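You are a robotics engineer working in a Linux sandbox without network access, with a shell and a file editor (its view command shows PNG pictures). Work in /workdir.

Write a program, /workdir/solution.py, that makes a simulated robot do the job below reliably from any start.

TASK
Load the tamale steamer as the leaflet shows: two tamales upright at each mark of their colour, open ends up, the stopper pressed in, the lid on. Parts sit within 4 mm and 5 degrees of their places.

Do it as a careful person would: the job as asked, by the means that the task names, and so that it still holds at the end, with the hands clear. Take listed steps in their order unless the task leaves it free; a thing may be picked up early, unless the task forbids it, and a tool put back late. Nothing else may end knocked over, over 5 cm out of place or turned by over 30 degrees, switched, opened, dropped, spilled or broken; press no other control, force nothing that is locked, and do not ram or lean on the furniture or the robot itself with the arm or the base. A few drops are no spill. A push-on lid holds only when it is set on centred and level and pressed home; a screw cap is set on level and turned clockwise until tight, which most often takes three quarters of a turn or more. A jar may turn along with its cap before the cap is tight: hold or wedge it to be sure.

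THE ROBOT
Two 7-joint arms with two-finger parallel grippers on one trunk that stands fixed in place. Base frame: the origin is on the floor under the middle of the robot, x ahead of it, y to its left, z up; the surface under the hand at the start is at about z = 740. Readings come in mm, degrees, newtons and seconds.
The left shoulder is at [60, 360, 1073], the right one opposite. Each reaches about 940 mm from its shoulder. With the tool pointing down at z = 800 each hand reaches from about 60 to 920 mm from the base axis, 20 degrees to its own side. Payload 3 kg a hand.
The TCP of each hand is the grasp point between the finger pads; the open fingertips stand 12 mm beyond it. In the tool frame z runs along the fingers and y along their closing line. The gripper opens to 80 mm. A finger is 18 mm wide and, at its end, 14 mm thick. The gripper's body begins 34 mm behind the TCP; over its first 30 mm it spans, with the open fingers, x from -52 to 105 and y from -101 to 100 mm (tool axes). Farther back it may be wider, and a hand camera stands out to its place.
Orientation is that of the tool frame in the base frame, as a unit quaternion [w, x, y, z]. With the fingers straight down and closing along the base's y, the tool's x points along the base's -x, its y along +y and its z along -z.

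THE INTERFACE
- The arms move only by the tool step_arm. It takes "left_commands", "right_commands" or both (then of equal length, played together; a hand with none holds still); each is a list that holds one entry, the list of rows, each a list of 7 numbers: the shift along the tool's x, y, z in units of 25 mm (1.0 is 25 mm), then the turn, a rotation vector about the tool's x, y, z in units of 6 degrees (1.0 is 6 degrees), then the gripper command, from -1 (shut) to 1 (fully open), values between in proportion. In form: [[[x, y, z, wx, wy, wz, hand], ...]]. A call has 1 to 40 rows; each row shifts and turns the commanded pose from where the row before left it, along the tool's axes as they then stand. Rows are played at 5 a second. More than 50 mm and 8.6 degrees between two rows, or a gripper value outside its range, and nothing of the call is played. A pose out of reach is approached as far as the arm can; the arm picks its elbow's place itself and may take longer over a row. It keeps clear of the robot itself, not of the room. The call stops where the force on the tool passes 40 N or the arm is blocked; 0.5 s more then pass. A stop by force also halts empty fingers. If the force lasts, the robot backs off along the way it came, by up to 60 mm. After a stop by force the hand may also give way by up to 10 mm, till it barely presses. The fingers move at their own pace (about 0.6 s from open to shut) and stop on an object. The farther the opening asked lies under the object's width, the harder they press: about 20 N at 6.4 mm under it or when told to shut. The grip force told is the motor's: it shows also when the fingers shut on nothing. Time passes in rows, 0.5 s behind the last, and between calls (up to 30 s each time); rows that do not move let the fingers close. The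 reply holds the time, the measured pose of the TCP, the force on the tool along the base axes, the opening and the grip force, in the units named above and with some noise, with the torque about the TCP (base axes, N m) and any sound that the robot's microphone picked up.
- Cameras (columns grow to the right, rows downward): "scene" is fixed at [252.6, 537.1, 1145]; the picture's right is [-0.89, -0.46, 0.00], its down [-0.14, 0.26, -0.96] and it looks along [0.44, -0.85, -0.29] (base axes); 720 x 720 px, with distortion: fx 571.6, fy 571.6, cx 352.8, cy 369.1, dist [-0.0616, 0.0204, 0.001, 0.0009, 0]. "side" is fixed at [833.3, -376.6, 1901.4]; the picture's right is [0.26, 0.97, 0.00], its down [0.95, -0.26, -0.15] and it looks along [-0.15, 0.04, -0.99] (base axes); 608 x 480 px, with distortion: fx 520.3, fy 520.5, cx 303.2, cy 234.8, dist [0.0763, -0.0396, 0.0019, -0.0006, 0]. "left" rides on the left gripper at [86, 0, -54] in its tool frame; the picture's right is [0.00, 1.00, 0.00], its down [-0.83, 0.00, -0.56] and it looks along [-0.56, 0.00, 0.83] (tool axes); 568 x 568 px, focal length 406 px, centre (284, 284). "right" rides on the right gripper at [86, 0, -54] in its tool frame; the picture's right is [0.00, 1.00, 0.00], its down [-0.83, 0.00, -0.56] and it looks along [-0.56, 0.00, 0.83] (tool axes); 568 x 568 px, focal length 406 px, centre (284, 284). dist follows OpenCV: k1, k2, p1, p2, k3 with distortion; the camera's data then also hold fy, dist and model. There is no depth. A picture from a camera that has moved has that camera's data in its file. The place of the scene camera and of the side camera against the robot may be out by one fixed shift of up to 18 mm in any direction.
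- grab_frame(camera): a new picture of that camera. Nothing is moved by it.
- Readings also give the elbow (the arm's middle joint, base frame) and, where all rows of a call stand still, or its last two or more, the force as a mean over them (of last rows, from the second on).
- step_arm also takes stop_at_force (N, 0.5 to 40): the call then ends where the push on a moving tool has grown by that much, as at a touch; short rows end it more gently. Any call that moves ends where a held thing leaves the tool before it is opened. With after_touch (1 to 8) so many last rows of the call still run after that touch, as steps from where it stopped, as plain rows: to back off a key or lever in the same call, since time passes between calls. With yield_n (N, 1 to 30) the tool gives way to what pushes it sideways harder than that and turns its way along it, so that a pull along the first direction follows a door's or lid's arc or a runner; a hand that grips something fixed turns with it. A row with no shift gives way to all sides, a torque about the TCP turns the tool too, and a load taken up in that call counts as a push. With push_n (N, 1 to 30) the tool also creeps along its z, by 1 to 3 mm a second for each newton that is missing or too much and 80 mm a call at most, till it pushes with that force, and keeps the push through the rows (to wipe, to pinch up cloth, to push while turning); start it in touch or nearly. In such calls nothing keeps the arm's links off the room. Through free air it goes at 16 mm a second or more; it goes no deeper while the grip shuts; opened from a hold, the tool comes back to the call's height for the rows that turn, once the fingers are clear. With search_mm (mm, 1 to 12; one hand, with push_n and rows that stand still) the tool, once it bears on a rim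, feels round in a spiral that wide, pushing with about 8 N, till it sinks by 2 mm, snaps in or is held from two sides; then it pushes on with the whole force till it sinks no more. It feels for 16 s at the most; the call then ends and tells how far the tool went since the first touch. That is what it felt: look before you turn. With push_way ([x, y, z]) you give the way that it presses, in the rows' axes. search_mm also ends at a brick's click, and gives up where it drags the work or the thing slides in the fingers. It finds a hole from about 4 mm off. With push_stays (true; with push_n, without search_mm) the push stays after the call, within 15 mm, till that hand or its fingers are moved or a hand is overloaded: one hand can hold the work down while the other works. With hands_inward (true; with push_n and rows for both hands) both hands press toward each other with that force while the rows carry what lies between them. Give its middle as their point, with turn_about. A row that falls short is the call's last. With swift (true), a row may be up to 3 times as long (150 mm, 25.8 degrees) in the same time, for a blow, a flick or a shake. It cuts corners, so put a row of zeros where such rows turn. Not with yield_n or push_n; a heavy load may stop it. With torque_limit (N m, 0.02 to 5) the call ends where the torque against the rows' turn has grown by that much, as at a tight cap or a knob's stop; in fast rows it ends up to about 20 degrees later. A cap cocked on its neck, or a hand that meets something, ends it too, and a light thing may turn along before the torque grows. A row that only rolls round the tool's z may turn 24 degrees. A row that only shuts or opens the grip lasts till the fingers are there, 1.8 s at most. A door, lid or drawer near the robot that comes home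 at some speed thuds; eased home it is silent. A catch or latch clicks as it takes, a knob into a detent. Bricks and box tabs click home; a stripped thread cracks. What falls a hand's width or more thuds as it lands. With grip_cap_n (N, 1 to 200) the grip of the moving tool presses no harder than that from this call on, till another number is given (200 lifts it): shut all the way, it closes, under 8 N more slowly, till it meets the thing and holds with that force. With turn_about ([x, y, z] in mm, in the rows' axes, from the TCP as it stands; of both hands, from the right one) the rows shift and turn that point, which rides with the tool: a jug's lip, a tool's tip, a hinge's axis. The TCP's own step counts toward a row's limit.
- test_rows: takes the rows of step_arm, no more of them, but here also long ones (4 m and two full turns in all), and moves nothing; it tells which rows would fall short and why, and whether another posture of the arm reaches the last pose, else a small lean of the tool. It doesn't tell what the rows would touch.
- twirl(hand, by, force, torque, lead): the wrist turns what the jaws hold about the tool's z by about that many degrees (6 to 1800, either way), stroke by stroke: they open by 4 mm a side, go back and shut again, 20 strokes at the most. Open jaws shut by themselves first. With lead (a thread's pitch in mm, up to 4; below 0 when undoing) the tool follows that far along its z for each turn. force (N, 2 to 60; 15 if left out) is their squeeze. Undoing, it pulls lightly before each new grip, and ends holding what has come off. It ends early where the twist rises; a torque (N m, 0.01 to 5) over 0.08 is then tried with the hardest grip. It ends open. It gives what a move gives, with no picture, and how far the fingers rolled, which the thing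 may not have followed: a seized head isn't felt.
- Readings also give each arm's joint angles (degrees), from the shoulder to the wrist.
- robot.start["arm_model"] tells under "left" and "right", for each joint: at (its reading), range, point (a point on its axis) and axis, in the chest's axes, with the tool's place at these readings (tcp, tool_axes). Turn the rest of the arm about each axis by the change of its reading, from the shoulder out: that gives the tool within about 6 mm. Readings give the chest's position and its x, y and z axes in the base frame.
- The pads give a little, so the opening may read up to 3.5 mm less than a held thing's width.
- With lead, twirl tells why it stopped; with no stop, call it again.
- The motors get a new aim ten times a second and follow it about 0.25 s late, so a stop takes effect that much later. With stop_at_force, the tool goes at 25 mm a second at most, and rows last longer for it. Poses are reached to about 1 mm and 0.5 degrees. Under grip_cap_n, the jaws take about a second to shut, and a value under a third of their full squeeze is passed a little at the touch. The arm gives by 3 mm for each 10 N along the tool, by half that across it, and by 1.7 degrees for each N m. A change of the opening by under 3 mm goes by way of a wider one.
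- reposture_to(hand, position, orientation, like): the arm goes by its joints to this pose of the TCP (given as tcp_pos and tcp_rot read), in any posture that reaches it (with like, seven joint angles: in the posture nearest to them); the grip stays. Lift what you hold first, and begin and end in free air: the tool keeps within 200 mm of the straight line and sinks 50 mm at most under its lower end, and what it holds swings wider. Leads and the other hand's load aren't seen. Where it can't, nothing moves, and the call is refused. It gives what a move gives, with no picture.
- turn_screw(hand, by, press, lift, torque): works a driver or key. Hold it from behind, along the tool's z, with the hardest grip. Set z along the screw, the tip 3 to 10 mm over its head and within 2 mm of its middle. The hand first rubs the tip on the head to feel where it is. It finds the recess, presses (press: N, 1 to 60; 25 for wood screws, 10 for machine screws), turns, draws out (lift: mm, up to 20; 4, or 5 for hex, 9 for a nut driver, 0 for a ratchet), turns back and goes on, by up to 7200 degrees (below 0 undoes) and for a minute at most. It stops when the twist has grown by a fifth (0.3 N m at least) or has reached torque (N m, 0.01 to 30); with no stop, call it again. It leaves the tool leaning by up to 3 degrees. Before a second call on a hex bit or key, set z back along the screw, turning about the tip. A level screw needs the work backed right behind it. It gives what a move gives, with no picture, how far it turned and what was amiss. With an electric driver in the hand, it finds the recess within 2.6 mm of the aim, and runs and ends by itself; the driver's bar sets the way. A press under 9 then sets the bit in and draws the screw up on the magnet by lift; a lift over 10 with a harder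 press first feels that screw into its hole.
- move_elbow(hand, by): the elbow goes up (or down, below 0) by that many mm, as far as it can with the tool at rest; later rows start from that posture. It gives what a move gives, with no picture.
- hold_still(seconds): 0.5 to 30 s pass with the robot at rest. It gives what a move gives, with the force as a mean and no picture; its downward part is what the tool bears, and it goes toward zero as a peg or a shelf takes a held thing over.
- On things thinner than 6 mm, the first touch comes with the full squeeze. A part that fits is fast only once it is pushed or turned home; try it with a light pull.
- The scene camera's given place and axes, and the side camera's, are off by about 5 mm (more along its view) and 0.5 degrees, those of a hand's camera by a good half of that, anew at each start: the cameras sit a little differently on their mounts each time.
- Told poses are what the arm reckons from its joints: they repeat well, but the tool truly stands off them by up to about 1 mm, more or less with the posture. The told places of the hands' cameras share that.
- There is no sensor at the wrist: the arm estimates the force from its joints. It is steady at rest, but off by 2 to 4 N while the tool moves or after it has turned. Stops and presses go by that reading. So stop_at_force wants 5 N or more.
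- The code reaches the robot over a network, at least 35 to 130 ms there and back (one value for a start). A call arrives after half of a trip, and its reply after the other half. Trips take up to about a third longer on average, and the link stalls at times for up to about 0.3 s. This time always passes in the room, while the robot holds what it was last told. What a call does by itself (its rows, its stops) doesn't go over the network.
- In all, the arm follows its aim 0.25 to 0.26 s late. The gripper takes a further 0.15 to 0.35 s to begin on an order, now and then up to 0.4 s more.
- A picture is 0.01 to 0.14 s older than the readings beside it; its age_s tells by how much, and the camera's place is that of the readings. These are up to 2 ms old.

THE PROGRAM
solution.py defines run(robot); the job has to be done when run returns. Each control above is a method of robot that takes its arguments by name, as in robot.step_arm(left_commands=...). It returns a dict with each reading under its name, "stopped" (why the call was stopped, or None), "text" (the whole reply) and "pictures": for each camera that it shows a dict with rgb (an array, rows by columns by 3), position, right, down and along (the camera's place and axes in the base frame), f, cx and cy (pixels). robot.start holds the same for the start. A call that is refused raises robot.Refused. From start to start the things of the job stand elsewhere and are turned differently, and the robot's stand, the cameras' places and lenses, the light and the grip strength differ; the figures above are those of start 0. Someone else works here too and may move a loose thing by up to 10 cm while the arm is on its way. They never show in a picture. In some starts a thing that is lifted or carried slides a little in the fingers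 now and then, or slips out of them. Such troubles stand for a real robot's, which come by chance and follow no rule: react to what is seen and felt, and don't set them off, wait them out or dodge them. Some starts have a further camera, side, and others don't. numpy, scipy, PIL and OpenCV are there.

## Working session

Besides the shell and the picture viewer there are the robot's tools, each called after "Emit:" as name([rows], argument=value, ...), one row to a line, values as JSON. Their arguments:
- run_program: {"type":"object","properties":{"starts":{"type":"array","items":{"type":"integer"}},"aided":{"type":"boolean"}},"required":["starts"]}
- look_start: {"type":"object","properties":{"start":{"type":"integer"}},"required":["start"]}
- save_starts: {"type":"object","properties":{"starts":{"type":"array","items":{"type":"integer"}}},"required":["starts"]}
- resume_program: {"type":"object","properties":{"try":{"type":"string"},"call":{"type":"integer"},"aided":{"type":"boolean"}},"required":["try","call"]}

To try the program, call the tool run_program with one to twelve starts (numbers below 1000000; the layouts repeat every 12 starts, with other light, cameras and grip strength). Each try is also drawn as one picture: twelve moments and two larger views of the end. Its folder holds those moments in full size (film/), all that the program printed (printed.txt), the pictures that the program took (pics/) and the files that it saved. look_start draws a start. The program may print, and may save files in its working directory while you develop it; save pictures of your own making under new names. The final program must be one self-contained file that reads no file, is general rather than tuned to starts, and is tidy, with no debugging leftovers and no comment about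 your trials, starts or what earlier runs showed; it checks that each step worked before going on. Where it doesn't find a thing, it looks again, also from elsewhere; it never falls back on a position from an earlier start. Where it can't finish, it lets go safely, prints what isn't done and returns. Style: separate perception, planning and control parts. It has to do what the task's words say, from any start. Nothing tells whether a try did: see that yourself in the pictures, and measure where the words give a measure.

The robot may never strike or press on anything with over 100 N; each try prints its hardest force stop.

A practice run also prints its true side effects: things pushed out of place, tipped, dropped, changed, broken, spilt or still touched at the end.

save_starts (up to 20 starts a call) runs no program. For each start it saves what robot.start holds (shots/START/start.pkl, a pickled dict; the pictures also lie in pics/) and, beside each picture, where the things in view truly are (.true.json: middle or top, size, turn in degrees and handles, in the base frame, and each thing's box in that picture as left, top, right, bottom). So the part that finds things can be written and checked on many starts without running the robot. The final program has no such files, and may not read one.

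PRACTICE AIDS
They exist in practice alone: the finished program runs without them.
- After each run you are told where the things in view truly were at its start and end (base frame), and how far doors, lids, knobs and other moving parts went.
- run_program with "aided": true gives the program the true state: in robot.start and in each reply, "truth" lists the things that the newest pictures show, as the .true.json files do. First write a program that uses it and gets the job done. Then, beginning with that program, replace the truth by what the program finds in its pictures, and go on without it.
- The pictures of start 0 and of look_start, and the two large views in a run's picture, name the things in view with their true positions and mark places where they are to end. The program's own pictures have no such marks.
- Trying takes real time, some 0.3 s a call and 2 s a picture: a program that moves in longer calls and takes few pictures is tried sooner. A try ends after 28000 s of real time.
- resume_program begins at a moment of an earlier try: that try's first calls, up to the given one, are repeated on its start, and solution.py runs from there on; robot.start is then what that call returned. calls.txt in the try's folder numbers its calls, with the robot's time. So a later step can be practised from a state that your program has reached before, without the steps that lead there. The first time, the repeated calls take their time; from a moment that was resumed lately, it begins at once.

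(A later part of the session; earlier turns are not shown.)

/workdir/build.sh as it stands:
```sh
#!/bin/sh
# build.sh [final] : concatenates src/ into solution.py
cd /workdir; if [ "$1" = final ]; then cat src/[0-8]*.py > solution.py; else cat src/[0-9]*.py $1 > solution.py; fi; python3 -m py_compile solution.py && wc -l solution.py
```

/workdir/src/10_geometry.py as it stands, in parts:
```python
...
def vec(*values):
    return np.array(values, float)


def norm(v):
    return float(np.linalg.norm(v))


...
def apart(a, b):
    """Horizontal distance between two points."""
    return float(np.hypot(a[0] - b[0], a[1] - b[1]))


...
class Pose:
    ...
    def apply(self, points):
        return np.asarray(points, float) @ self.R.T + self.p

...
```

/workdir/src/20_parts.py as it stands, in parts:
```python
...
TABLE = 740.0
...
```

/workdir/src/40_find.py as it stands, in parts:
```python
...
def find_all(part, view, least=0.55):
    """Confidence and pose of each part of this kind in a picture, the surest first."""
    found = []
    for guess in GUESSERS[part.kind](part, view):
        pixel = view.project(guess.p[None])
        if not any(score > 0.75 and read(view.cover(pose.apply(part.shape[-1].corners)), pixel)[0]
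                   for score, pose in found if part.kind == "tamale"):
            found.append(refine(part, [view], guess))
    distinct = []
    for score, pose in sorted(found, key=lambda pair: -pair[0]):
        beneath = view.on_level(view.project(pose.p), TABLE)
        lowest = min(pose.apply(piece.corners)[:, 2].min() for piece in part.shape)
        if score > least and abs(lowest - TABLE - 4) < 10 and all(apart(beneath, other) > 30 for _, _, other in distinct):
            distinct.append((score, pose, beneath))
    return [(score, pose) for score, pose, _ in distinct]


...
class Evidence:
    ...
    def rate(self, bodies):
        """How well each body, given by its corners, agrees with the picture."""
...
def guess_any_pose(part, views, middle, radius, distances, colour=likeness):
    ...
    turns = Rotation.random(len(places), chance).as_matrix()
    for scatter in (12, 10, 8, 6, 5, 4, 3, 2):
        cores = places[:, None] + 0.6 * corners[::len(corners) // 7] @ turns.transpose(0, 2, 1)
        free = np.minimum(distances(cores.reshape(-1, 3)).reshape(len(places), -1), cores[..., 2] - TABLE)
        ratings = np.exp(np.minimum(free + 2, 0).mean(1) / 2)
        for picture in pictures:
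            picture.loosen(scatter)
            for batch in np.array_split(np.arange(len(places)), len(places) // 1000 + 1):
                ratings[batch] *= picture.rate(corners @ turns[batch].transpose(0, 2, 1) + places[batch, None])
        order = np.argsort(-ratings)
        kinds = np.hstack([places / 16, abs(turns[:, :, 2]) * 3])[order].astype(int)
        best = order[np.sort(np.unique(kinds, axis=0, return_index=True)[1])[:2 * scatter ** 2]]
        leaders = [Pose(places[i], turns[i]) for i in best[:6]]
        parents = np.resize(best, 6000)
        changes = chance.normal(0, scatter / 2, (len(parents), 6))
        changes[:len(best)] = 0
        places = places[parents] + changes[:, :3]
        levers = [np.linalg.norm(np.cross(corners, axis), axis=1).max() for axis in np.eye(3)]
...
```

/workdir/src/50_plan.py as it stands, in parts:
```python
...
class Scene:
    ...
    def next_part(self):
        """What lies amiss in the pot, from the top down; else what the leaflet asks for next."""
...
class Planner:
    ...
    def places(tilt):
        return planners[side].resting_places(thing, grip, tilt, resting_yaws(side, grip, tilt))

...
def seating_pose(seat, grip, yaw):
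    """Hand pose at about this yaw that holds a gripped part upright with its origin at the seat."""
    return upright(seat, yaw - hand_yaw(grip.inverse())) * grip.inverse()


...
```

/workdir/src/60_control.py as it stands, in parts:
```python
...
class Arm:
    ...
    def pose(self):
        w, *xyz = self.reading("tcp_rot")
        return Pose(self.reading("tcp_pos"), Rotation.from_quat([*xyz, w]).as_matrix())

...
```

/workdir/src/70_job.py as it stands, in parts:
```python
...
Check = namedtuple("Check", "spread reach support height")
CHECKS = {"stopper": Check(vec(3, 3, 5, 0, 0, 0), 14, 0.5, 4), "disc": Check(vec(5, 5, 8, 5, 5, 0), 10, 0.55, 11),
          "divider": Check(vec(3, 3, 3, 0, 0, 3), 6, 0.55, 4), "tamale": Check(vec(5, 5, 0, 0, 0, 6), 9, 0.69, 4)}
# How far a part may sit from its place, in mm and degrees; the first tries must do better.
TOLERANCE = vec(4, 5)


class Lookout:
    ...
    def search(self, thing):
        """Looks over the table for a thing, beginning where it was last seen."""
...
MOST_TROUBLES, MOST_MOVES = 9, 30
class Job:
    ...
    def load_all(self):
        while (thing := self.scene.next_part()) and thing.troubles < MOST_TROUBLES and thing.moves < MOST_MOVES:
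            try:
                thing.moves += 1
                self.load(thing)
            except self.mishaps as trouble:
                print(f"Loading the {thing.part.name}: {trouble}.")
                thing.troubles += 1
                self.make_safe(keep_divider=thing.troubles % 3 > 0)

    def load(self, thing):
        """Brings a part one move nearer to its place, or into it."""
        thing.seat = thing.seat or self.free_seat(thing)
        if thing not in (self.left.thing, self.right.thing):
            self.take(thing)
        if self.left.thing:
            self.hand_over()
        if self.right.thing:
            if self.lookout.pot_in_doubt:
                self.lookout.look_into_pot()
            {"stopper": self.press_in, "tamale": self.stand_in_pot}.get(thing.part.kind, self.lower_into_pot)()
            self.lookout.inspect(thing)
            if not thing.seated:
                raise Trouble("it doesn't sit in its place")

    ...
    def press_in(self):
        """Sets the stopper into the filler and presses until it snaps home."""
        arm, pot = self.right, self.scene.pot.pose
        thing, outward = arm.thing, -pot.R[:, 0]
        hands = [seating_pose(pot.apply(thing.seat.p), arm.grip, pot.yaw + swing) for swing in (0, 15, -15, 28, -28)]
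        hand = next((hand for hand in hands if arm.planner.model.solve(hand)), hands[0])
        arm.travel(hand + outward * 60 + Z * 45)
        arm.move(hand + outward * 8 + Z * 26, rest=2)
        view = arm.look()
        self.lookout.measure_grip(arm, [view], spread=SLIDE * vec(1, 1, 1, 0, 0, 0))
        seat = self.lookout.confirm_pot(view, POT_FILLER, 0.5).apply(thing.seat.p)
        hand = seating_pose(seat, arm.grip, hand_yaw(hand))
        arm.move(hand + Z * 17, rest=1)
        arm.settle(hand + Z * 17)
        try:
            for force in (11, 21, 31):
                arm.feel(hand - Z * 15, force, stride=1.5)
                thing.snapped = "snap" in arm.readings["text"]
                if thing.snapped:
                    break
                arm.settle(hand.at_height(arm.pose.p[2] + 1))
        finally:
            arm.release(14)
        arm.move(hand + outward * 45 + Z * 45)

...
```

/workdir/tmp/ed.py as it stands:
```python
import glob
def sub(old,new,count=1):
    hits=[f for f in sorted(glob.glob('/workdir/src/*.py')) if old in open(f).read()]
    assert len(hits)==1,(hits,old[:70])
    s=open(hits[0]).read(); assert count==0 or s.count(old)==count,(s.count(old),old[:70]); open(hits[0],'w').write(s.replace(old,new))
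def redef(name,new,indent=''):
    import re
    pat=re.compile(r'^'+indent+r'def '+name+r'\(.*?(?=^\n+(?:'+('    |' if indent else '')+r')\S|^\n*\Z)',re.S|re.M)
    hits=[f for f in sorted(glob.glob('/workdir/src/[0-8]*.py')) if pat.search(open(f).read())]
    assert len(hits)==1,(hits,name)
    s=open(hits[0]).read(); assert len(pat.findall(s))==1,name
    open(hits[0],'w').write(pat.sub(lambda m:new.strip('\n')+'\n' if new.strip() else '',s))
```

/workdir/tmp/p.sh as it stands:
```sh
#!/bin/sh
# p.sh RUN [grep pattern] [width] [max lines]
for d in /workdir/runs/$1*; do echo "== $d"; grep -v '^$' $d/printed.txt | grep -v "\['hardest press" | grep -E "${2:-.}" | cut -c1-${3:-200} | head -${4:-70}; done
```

View /workdir/tmp/m.png

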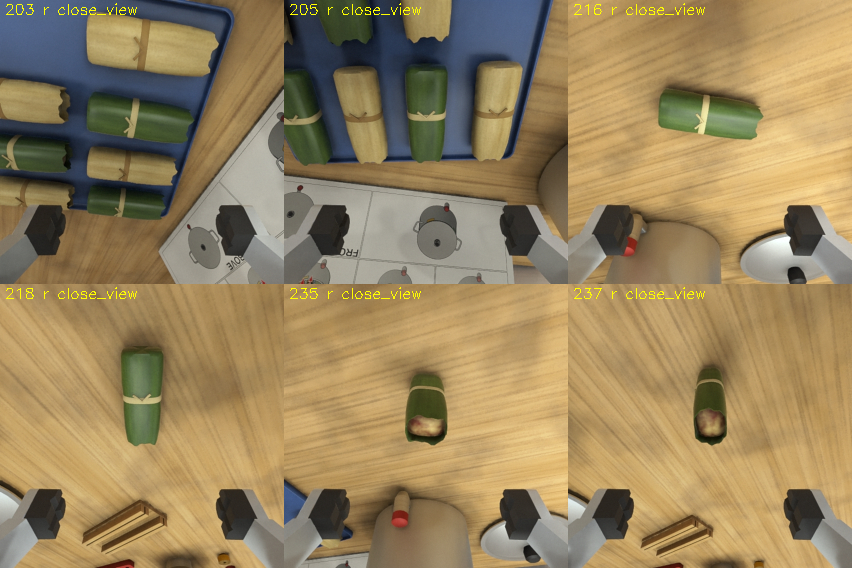

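```bash
cd /workdir/tmp; ./p.sh 042 "grip.*ERR|locate.*ERR|!! [^s]|confirm|short|meet" 190 6; grep -h "judge.*True" ../runs/042*/printed.txt | python3 -c "
import sys,re,numpy as np,collections
D=collections.defaultdict(list)
for l in sys.stdin:
    m=re.search(r'judge (\S+).*?True \[(.*?)\] \[(.*?)\] sup (\S+)',l); p=np.array(m[2].split(),float); r=np.array(m[3].split(),float); D[m[1]].append((np.hypot(*p[:2]),p[2],np.linalg.norm(r),float(m[4])))
for k,v in D.items(): v=np.array(v); print(k,len(v),v.max(0).round(2),v.min(0).round(2))
"; awk 'length>110{print FILENAME":"FNR": "length}' ../src/[0-8]*.py
```

```text
== /workdir/runs/042_start216
  [384 744] grip banana [ 788.3 -344.5  974.8] yaw 135 tilt 0.2 ERR [0.3 1.5 2.8] (135.0 1) [-0.3 -0.1 49.4] sup 0.85
== /workdir/runs/042_start220
  [80 140] confirm [ 4.  -0.8 -1.7] sup 0.68
  [114 204] confirm [2.  0.9 0.1] sup 0.83
  [149 269] confirm [ 1.9  1.5 -0.4] sup 0.79
  [674 1283] confirm [ 1.5  1.8 -0.1] sup 0.56
== /workdir/runs/042_start221
  [103 187] locate wide d [787.3 148.8 782.9] yaw -1 tilt 0.0 ERR [ 2.3  3.8 -5.1] (-1.0 0) score 0.84
  [120 220] confirm [0.5 1.4 1.7] sup 0.81
  [139 253] locate narrow [788.3 196.5 791. ] yaw -1 tilt 0.0 ERR [ 1.3 -0.5  3. ] (-1.0 0) score 0.91
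== /workdir/runs/042_start222
== /workdir/runs/042_start223
  [87 160] confirm [ 1.6 -0.4  1.2] sup 0.78
== /workdir/runs/042_start224
  [51 94] confirm [1.1 0.3 1.7] sup 0.69
  [652 1303] confirm [-0.1 -0.9  1.9] sup 0.52
== /workdir/runs/042_start225
== /workdir/runs/042_start228
stoppe 8 [2.1  0.5  0.   0.69] [ 0.41 -0.6   0.    0.64]
rack 8 [2.06 7.3  2.26 1.  ] [0.1  3.6  0.58 0.81]
wide 8 [1.26 0.9  0.2  0.92] [ 0.22 -0.7   0.    0.79]
narrow 8 [1.34 1.   0.1  0.97] [1.08 0.4  0.   0.88]
banana 32 [2.62 0.   2.5  0.97] [0.63 0.   0.   0.87]
corn 32 [2.46 0.   1.7  0.99] [0.81 0.   0.1  0.8 ]
lid 8 [1.52 0.5  0.22 0.99] [ 0.22 -0.3   0.1   0.98]
../src/40_find.py:302: 122
../src/40_find.py:385: 111
../src/70_job.py:12: 114
../src/70_job.py:13: 114
../src/70_job.py:269: 112
../src/70_job.py:288: 111
../src/70_job.py:441: 117
```

View /workdir/runs/042_start216/film.png

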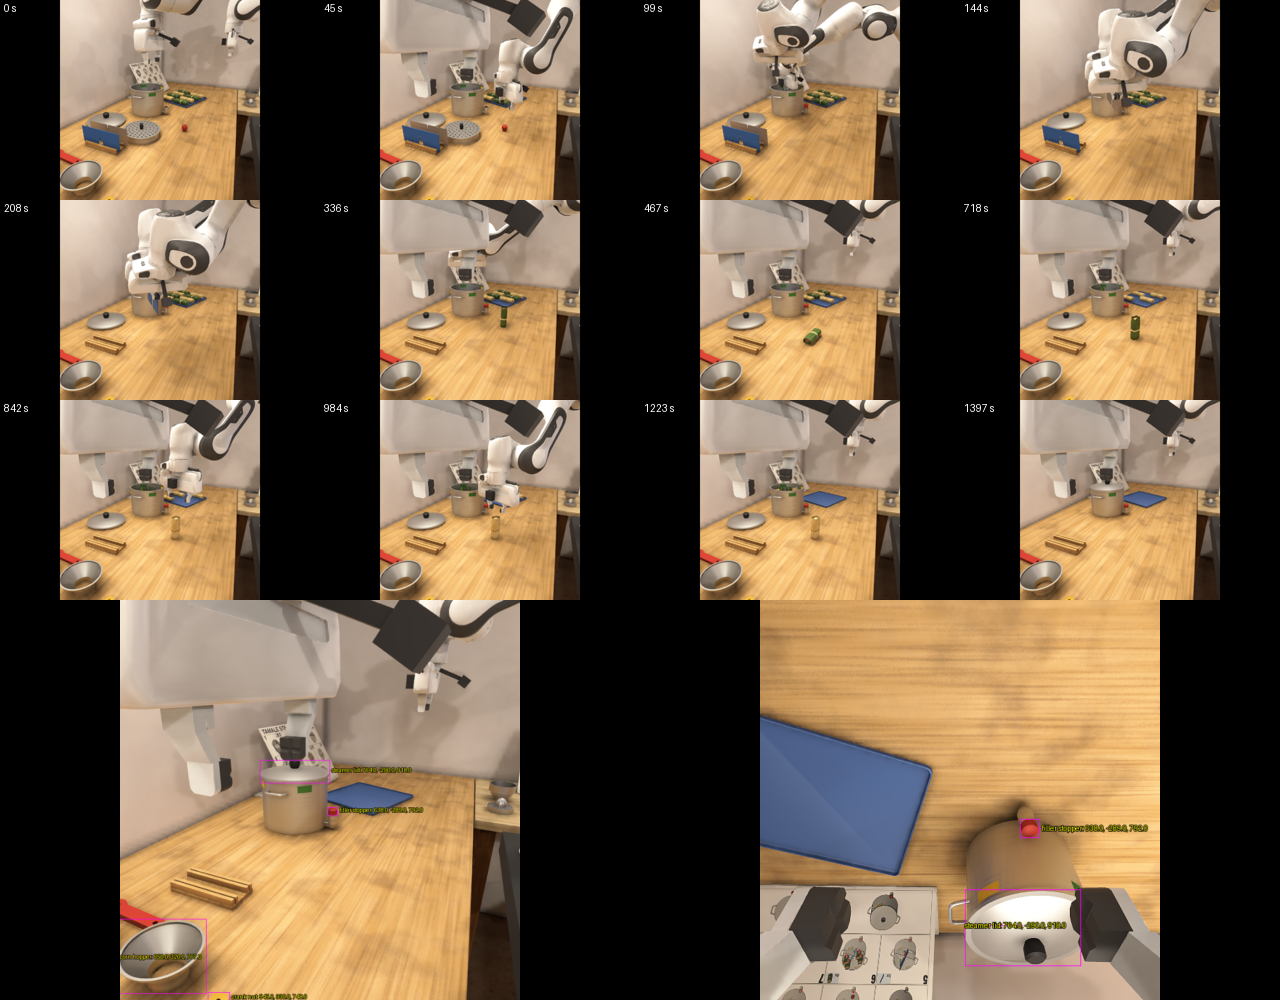

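```bash
cd /workdir/tmp; python3 - <<'EOF'
from ed import *
sub('''        lowest = min(pose.apply(piece.corners)[:, 2].min() for piece in part.shape)
        if score > least and abs(lowest - TABLE - 4) < 10 and all(apart(beneath, other) > 30 for _, _, other in distinct):
''','''        on_table = abs(min(pose.apply(piece.corners)[:, 2].min() for piece in part.shape) - TABLE - 4) < 10
        if score > least and on_table and all(apart(beneath, other) > 30 for _, _, other in distinct):
''')
sub('''                ratings[batch] *= picture.rate(corners @ turns[batch].transpose(0, 2, 1) + places[batch, None])
''','''                bodies = corners @ turns[batch].transpose(0, 2, 1) + places[batch, None]
                ratings[batch] *= picture.rate(bodies)
''')
sub('''CHECKS = {"stopper": Check(vec(3, 3, 5, 0, 0, 0), 14, 0.5, 4), "disc": Check(vec(5, 5, 8, 5, 5, 0), 10, 0.55, 11),
          "divider": Check(vec(3, 3, 3, 0, 0, 3), 6, 0.55, 4), "tamale": Check(vec(5, 5, 0, 0, 0, 6), 9, 0.69, 4)}
''','''CHECKS = {"stopper": Check(vec(3, 3, 5, 0, 0, 0), 14, 0.5, 4),
          "disc": Check(vec(5, 5, 8, 5, 5, 0), 10, 0.55, 11),
          "divider": Check(vec(3, 3, 3, 0, 0, 3), 6, 0.55, 4),
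          "tamale": Check(vec(5, 5, 0, 0, 0, 6), 9, 0.69, 4)}
''')
sub('''        while (thing := self.scene.next_part()) and thing.troubles < MOST_TROUBLES and thing.moves < MOST_MOVES:
            try:
''','''        while thing := self.scene.next_part():
            if thing.troubles >= MOST_TROUBLES or thing.moves >= MOST_MOVES:
                return
            try:
''')
sub('''            {"stopper": self.press_in, "tamale": self.stand_in_pot}.get(thing.part.kind, self.lower_into_pot)()
''','''            special = {"stopper": self.press_in, "tamale": self.stand_in_pot}
            put_in_place = special.get(thing.part.kind, self.lower_into_pot)
            put_in_place()
''')
sub('''        hands = [seating_pose(pot.apply(thing.seat.p), arm.grip, pot.yaw + swing) for swing in (0, 15, -15, 28, -28)]
''','''        hands = [seating_pose(pot.apply(thing.seat.p), arm.grip, pot.yaw + swing)
                 for swing in (0, 15, -15, 28, -28)]
''')
EOF
cat ../src/10_geometry.py; sed -n 1,45p ../src/20_parts.py; cat x_inj.py
```

```text
"""Loads a tamale steamer with a two-armed robot, guided by its hand cameras.

Parts of this file: geometry, the parts' dimensions, perception, planning, control, the job.
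Lengths are in mm and angles in degrees; poses are in the robot's base frame.
"""
from collections import namedtuple
from contextlib import suppress
from copy import copy
from functools import partial
from itertools import chain, combinations, islice, product

import cv2
import numpy as np
from scipy import ndimage
from scipy.spatial.transform import Rotation

# ======================================================================================
# Geometry
# ======================================================================================

X, Y, Z = np.eye(3)
DOWN = np.diag([-1.0, 1.0, -1.0])


def vec(*values):
    return np.array(values, float)


def norm(v):
    return float(np.linalg.norm(v))


def unit(v):
    return v / max(norm(v), 1e-9)


def turn(rotation_vector):
    return Rotation.from_rotvec(np.radians(rotation_vector)).as_matrix()


def turn_vector(matrix):
    return np.degrees(Rotation.from_matrix(matrix).as_rotvec())


def wrap(angle, period=360.0):
    return (angle + period / 2) % period - period / 2


def bearing(v):
    return float(np.degrees(np.arctan2(v[1], v[0])))


def heading(angle):
    return turn(Z * angle)[:, 0]


def at_height(point, z):
    return vec(point[0], point[1], z)


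def apart(a, b):
    """Horizontal distance between two points."""
    return float(np.hypot(a[0] - b[0], a[1] - b[1]))


def tool_axes(yaw, pitch=0.0):
    """Fingers down with the camera facing along yaw; pitch tilts the fingers that way."""
    return turn(Z * yaw) @ turn(Y * -pitch) @ DOWN


class Pose:
    """A position p and an orientation R."""

    def __init__(self, p, R=np.eye(3)):
        self.p, self.R = np.array(p, float), np.array(R, float)

    def __mul__(self, other):
        return Pose(self.apply(other.p), self.R @ other.R)

    def __add__(self, shift):
        return Pose(self.p + shift, self.R)

    def __sub__(self, shift):
        return Pose(self.p - shift, self.R)

    def inverse(self):
        return Pose(-self.R.T @ self.p, self.R.T)

    def apply(self, points):
        return np.asarray(points, float) @ self.R.T + self.p

    def at_height(self, z):
        return Pose(at_height(self.p, z), self.R)

    def turned(self, rotation_vector):
        """The pose turned about its own axes."""
        return Pose(self.p, self.R @ turn(rotation_vector))

    @property
    def yaw(self):
        return bearing(self.R[:, 0])

    @property
    def tilt(self):
        return float(np.degrees(np.arccos(np.clip(self.R[2, 2], -1, 1))))


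def upright(position, yaw=0.0):
    return Pose(position, turn(Z * yaw))


def alike(a, b, distance, angle):
    """Whether two poses lie within this distance and angle of each other."""
    return norm(a.p - b.p) < distance and norm(turn_vector(a.R.T @ b.R)) < angle


def past_corner(a, b):
    """Signed distance from a corner, given how far a point is beyond each of its two sides."""
    return np.hypot(np.maximum(a, 0), np.maximum(b, 0)) + np.minimum(np.maximum(a, b), 0)


def ring(radius, z=0.0, count=72):
    angles = np.linspace(0, 2 * np.pi, count, endpoint=False)
    return np.stack([radius * np.cos(angles), radius * np.sin(angles), np.full(count, z)], 1)


def box(xs, ys, zs):
    return np.array(list(product(xs, ys, zs)), float)


# ======================================================================================
# Dimensions of the hands and of the steamer's parts
# ======================================================================================

# A Piece is a convex body whose silhouette shows as an edge. contrast: how its inside differs
# from its surroundings; hides: it covers the pieces after it; faces: it lies on the outside (1)
# or the inside (-1) of a wall round the part's z axis; side: it shows only from above (1) or
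# from below (-1) the part; colour: the colour within the edge.
Piece = namedtuple("Piece", "corners contrast hides faces side colour",
                   defaults=(None, False, 0, 0, None))
# A Solid is a box that the hands must keep clear of; round is the radius of its upright edges.
Solid = namedtuple("Solid", "centre half round bore", defaults=(0.0, 0.0))
# A Part's shape is a list of Pieces; top is what shows of it in the pot, if that differs.
Part = namedtuple("Part", "name kind colour shape solids top", defaults=(None,))
DARKER, BRIGHTER, REDDER, BLUER = -X, X, Y, Z

TABLE = 740.0
CAMERA = vec(86, 0, -54)
PAD = np.array([[7.0, -0.4, 9.8], [7.7, 9.7, 9.4], [8.9, 9.2, -5.5], [-9.0, 8.1, -6.5],
                [-9.2, 0.0, -6.1], [-8.5, 0.0, 10.4]])
FINGER_HULLS = [box((-10, 9), (-0.7, 15), (-7, 10.5)),
                np.vstack([box((-10, 10), (7, 15), (-5,)), box((-12, 12), (13, 30), (-36,))])]
FINGER = np.vstack([box((-8, 0, 8), (0, 4.5, 9, 13.5), (12, -5)), box((-9, 9), (13.5, 18), (-12,)),
                    box((-10, 10), (18, 22.5), (-19,))])
PALM = np.vstack([box((-20, 20), np.linspace(-102, 102, 13), (-37,)),
                  box((-30, 30), np.linspace(-104, 104, 13), (-65, -100)),
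                  box((-52,), (-18, 0, 18), (-42, -80)),
                  box((75, 102), (-20, 0, 20), (-46,)), box((114,), (-20, 0, 20), (-64,))])


def on_both_fingers(corners, gap):
    return [(corners + Y * gap / 2) * vec(1, side, 1) for side in (-1, 1)]


def lathe(*profile):
    return np.vstack([ring(radius, z) for radius, z in profile])


def cylinder(radius, bottom, top, x=0.0, bore=0.0):
    half = vec(radius, radius, (top - bottom) / 2)
    return Solid(vec(x, 0, bottom + half[2]), half, radius, bore)


def make_tamale(name, colour, roundness, mouth, filling):
    """Origin in the middle, x across the broad side, z toward the open end."""
SEED=2; RATE=dict(stopper=.6,disc=.3,divider=.35,tamale=.3)

LIMIT = 3300
def DROP(arm, t):
    _rng = _S.setdefault('rng', np.random.default_rng(SEED + int(_S['job'].scene.lid.pose.p[0]) if _S['job'].scene.lid.pose else SEED))
    pot = _S['job'].scene.pot.pose.p; k = t.part.kind; u = _rng.uniform()
    if t.troubles > 1 or _rng.uniform() > RATE[k]: return None
    if k == 'tamale' and nearest_rest(t.pose) == 0: return lambda p, s: apart(p, pot) < 55 + 90 * u and p[2] > 900
    if k == 'tamale' and t.pose.p[1] > -350: return None
    return lambda p, s: s > 40 + 330 * u
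```

```bash
cd /workdir; ./build.sh
```

```text
2194 solution.py
```

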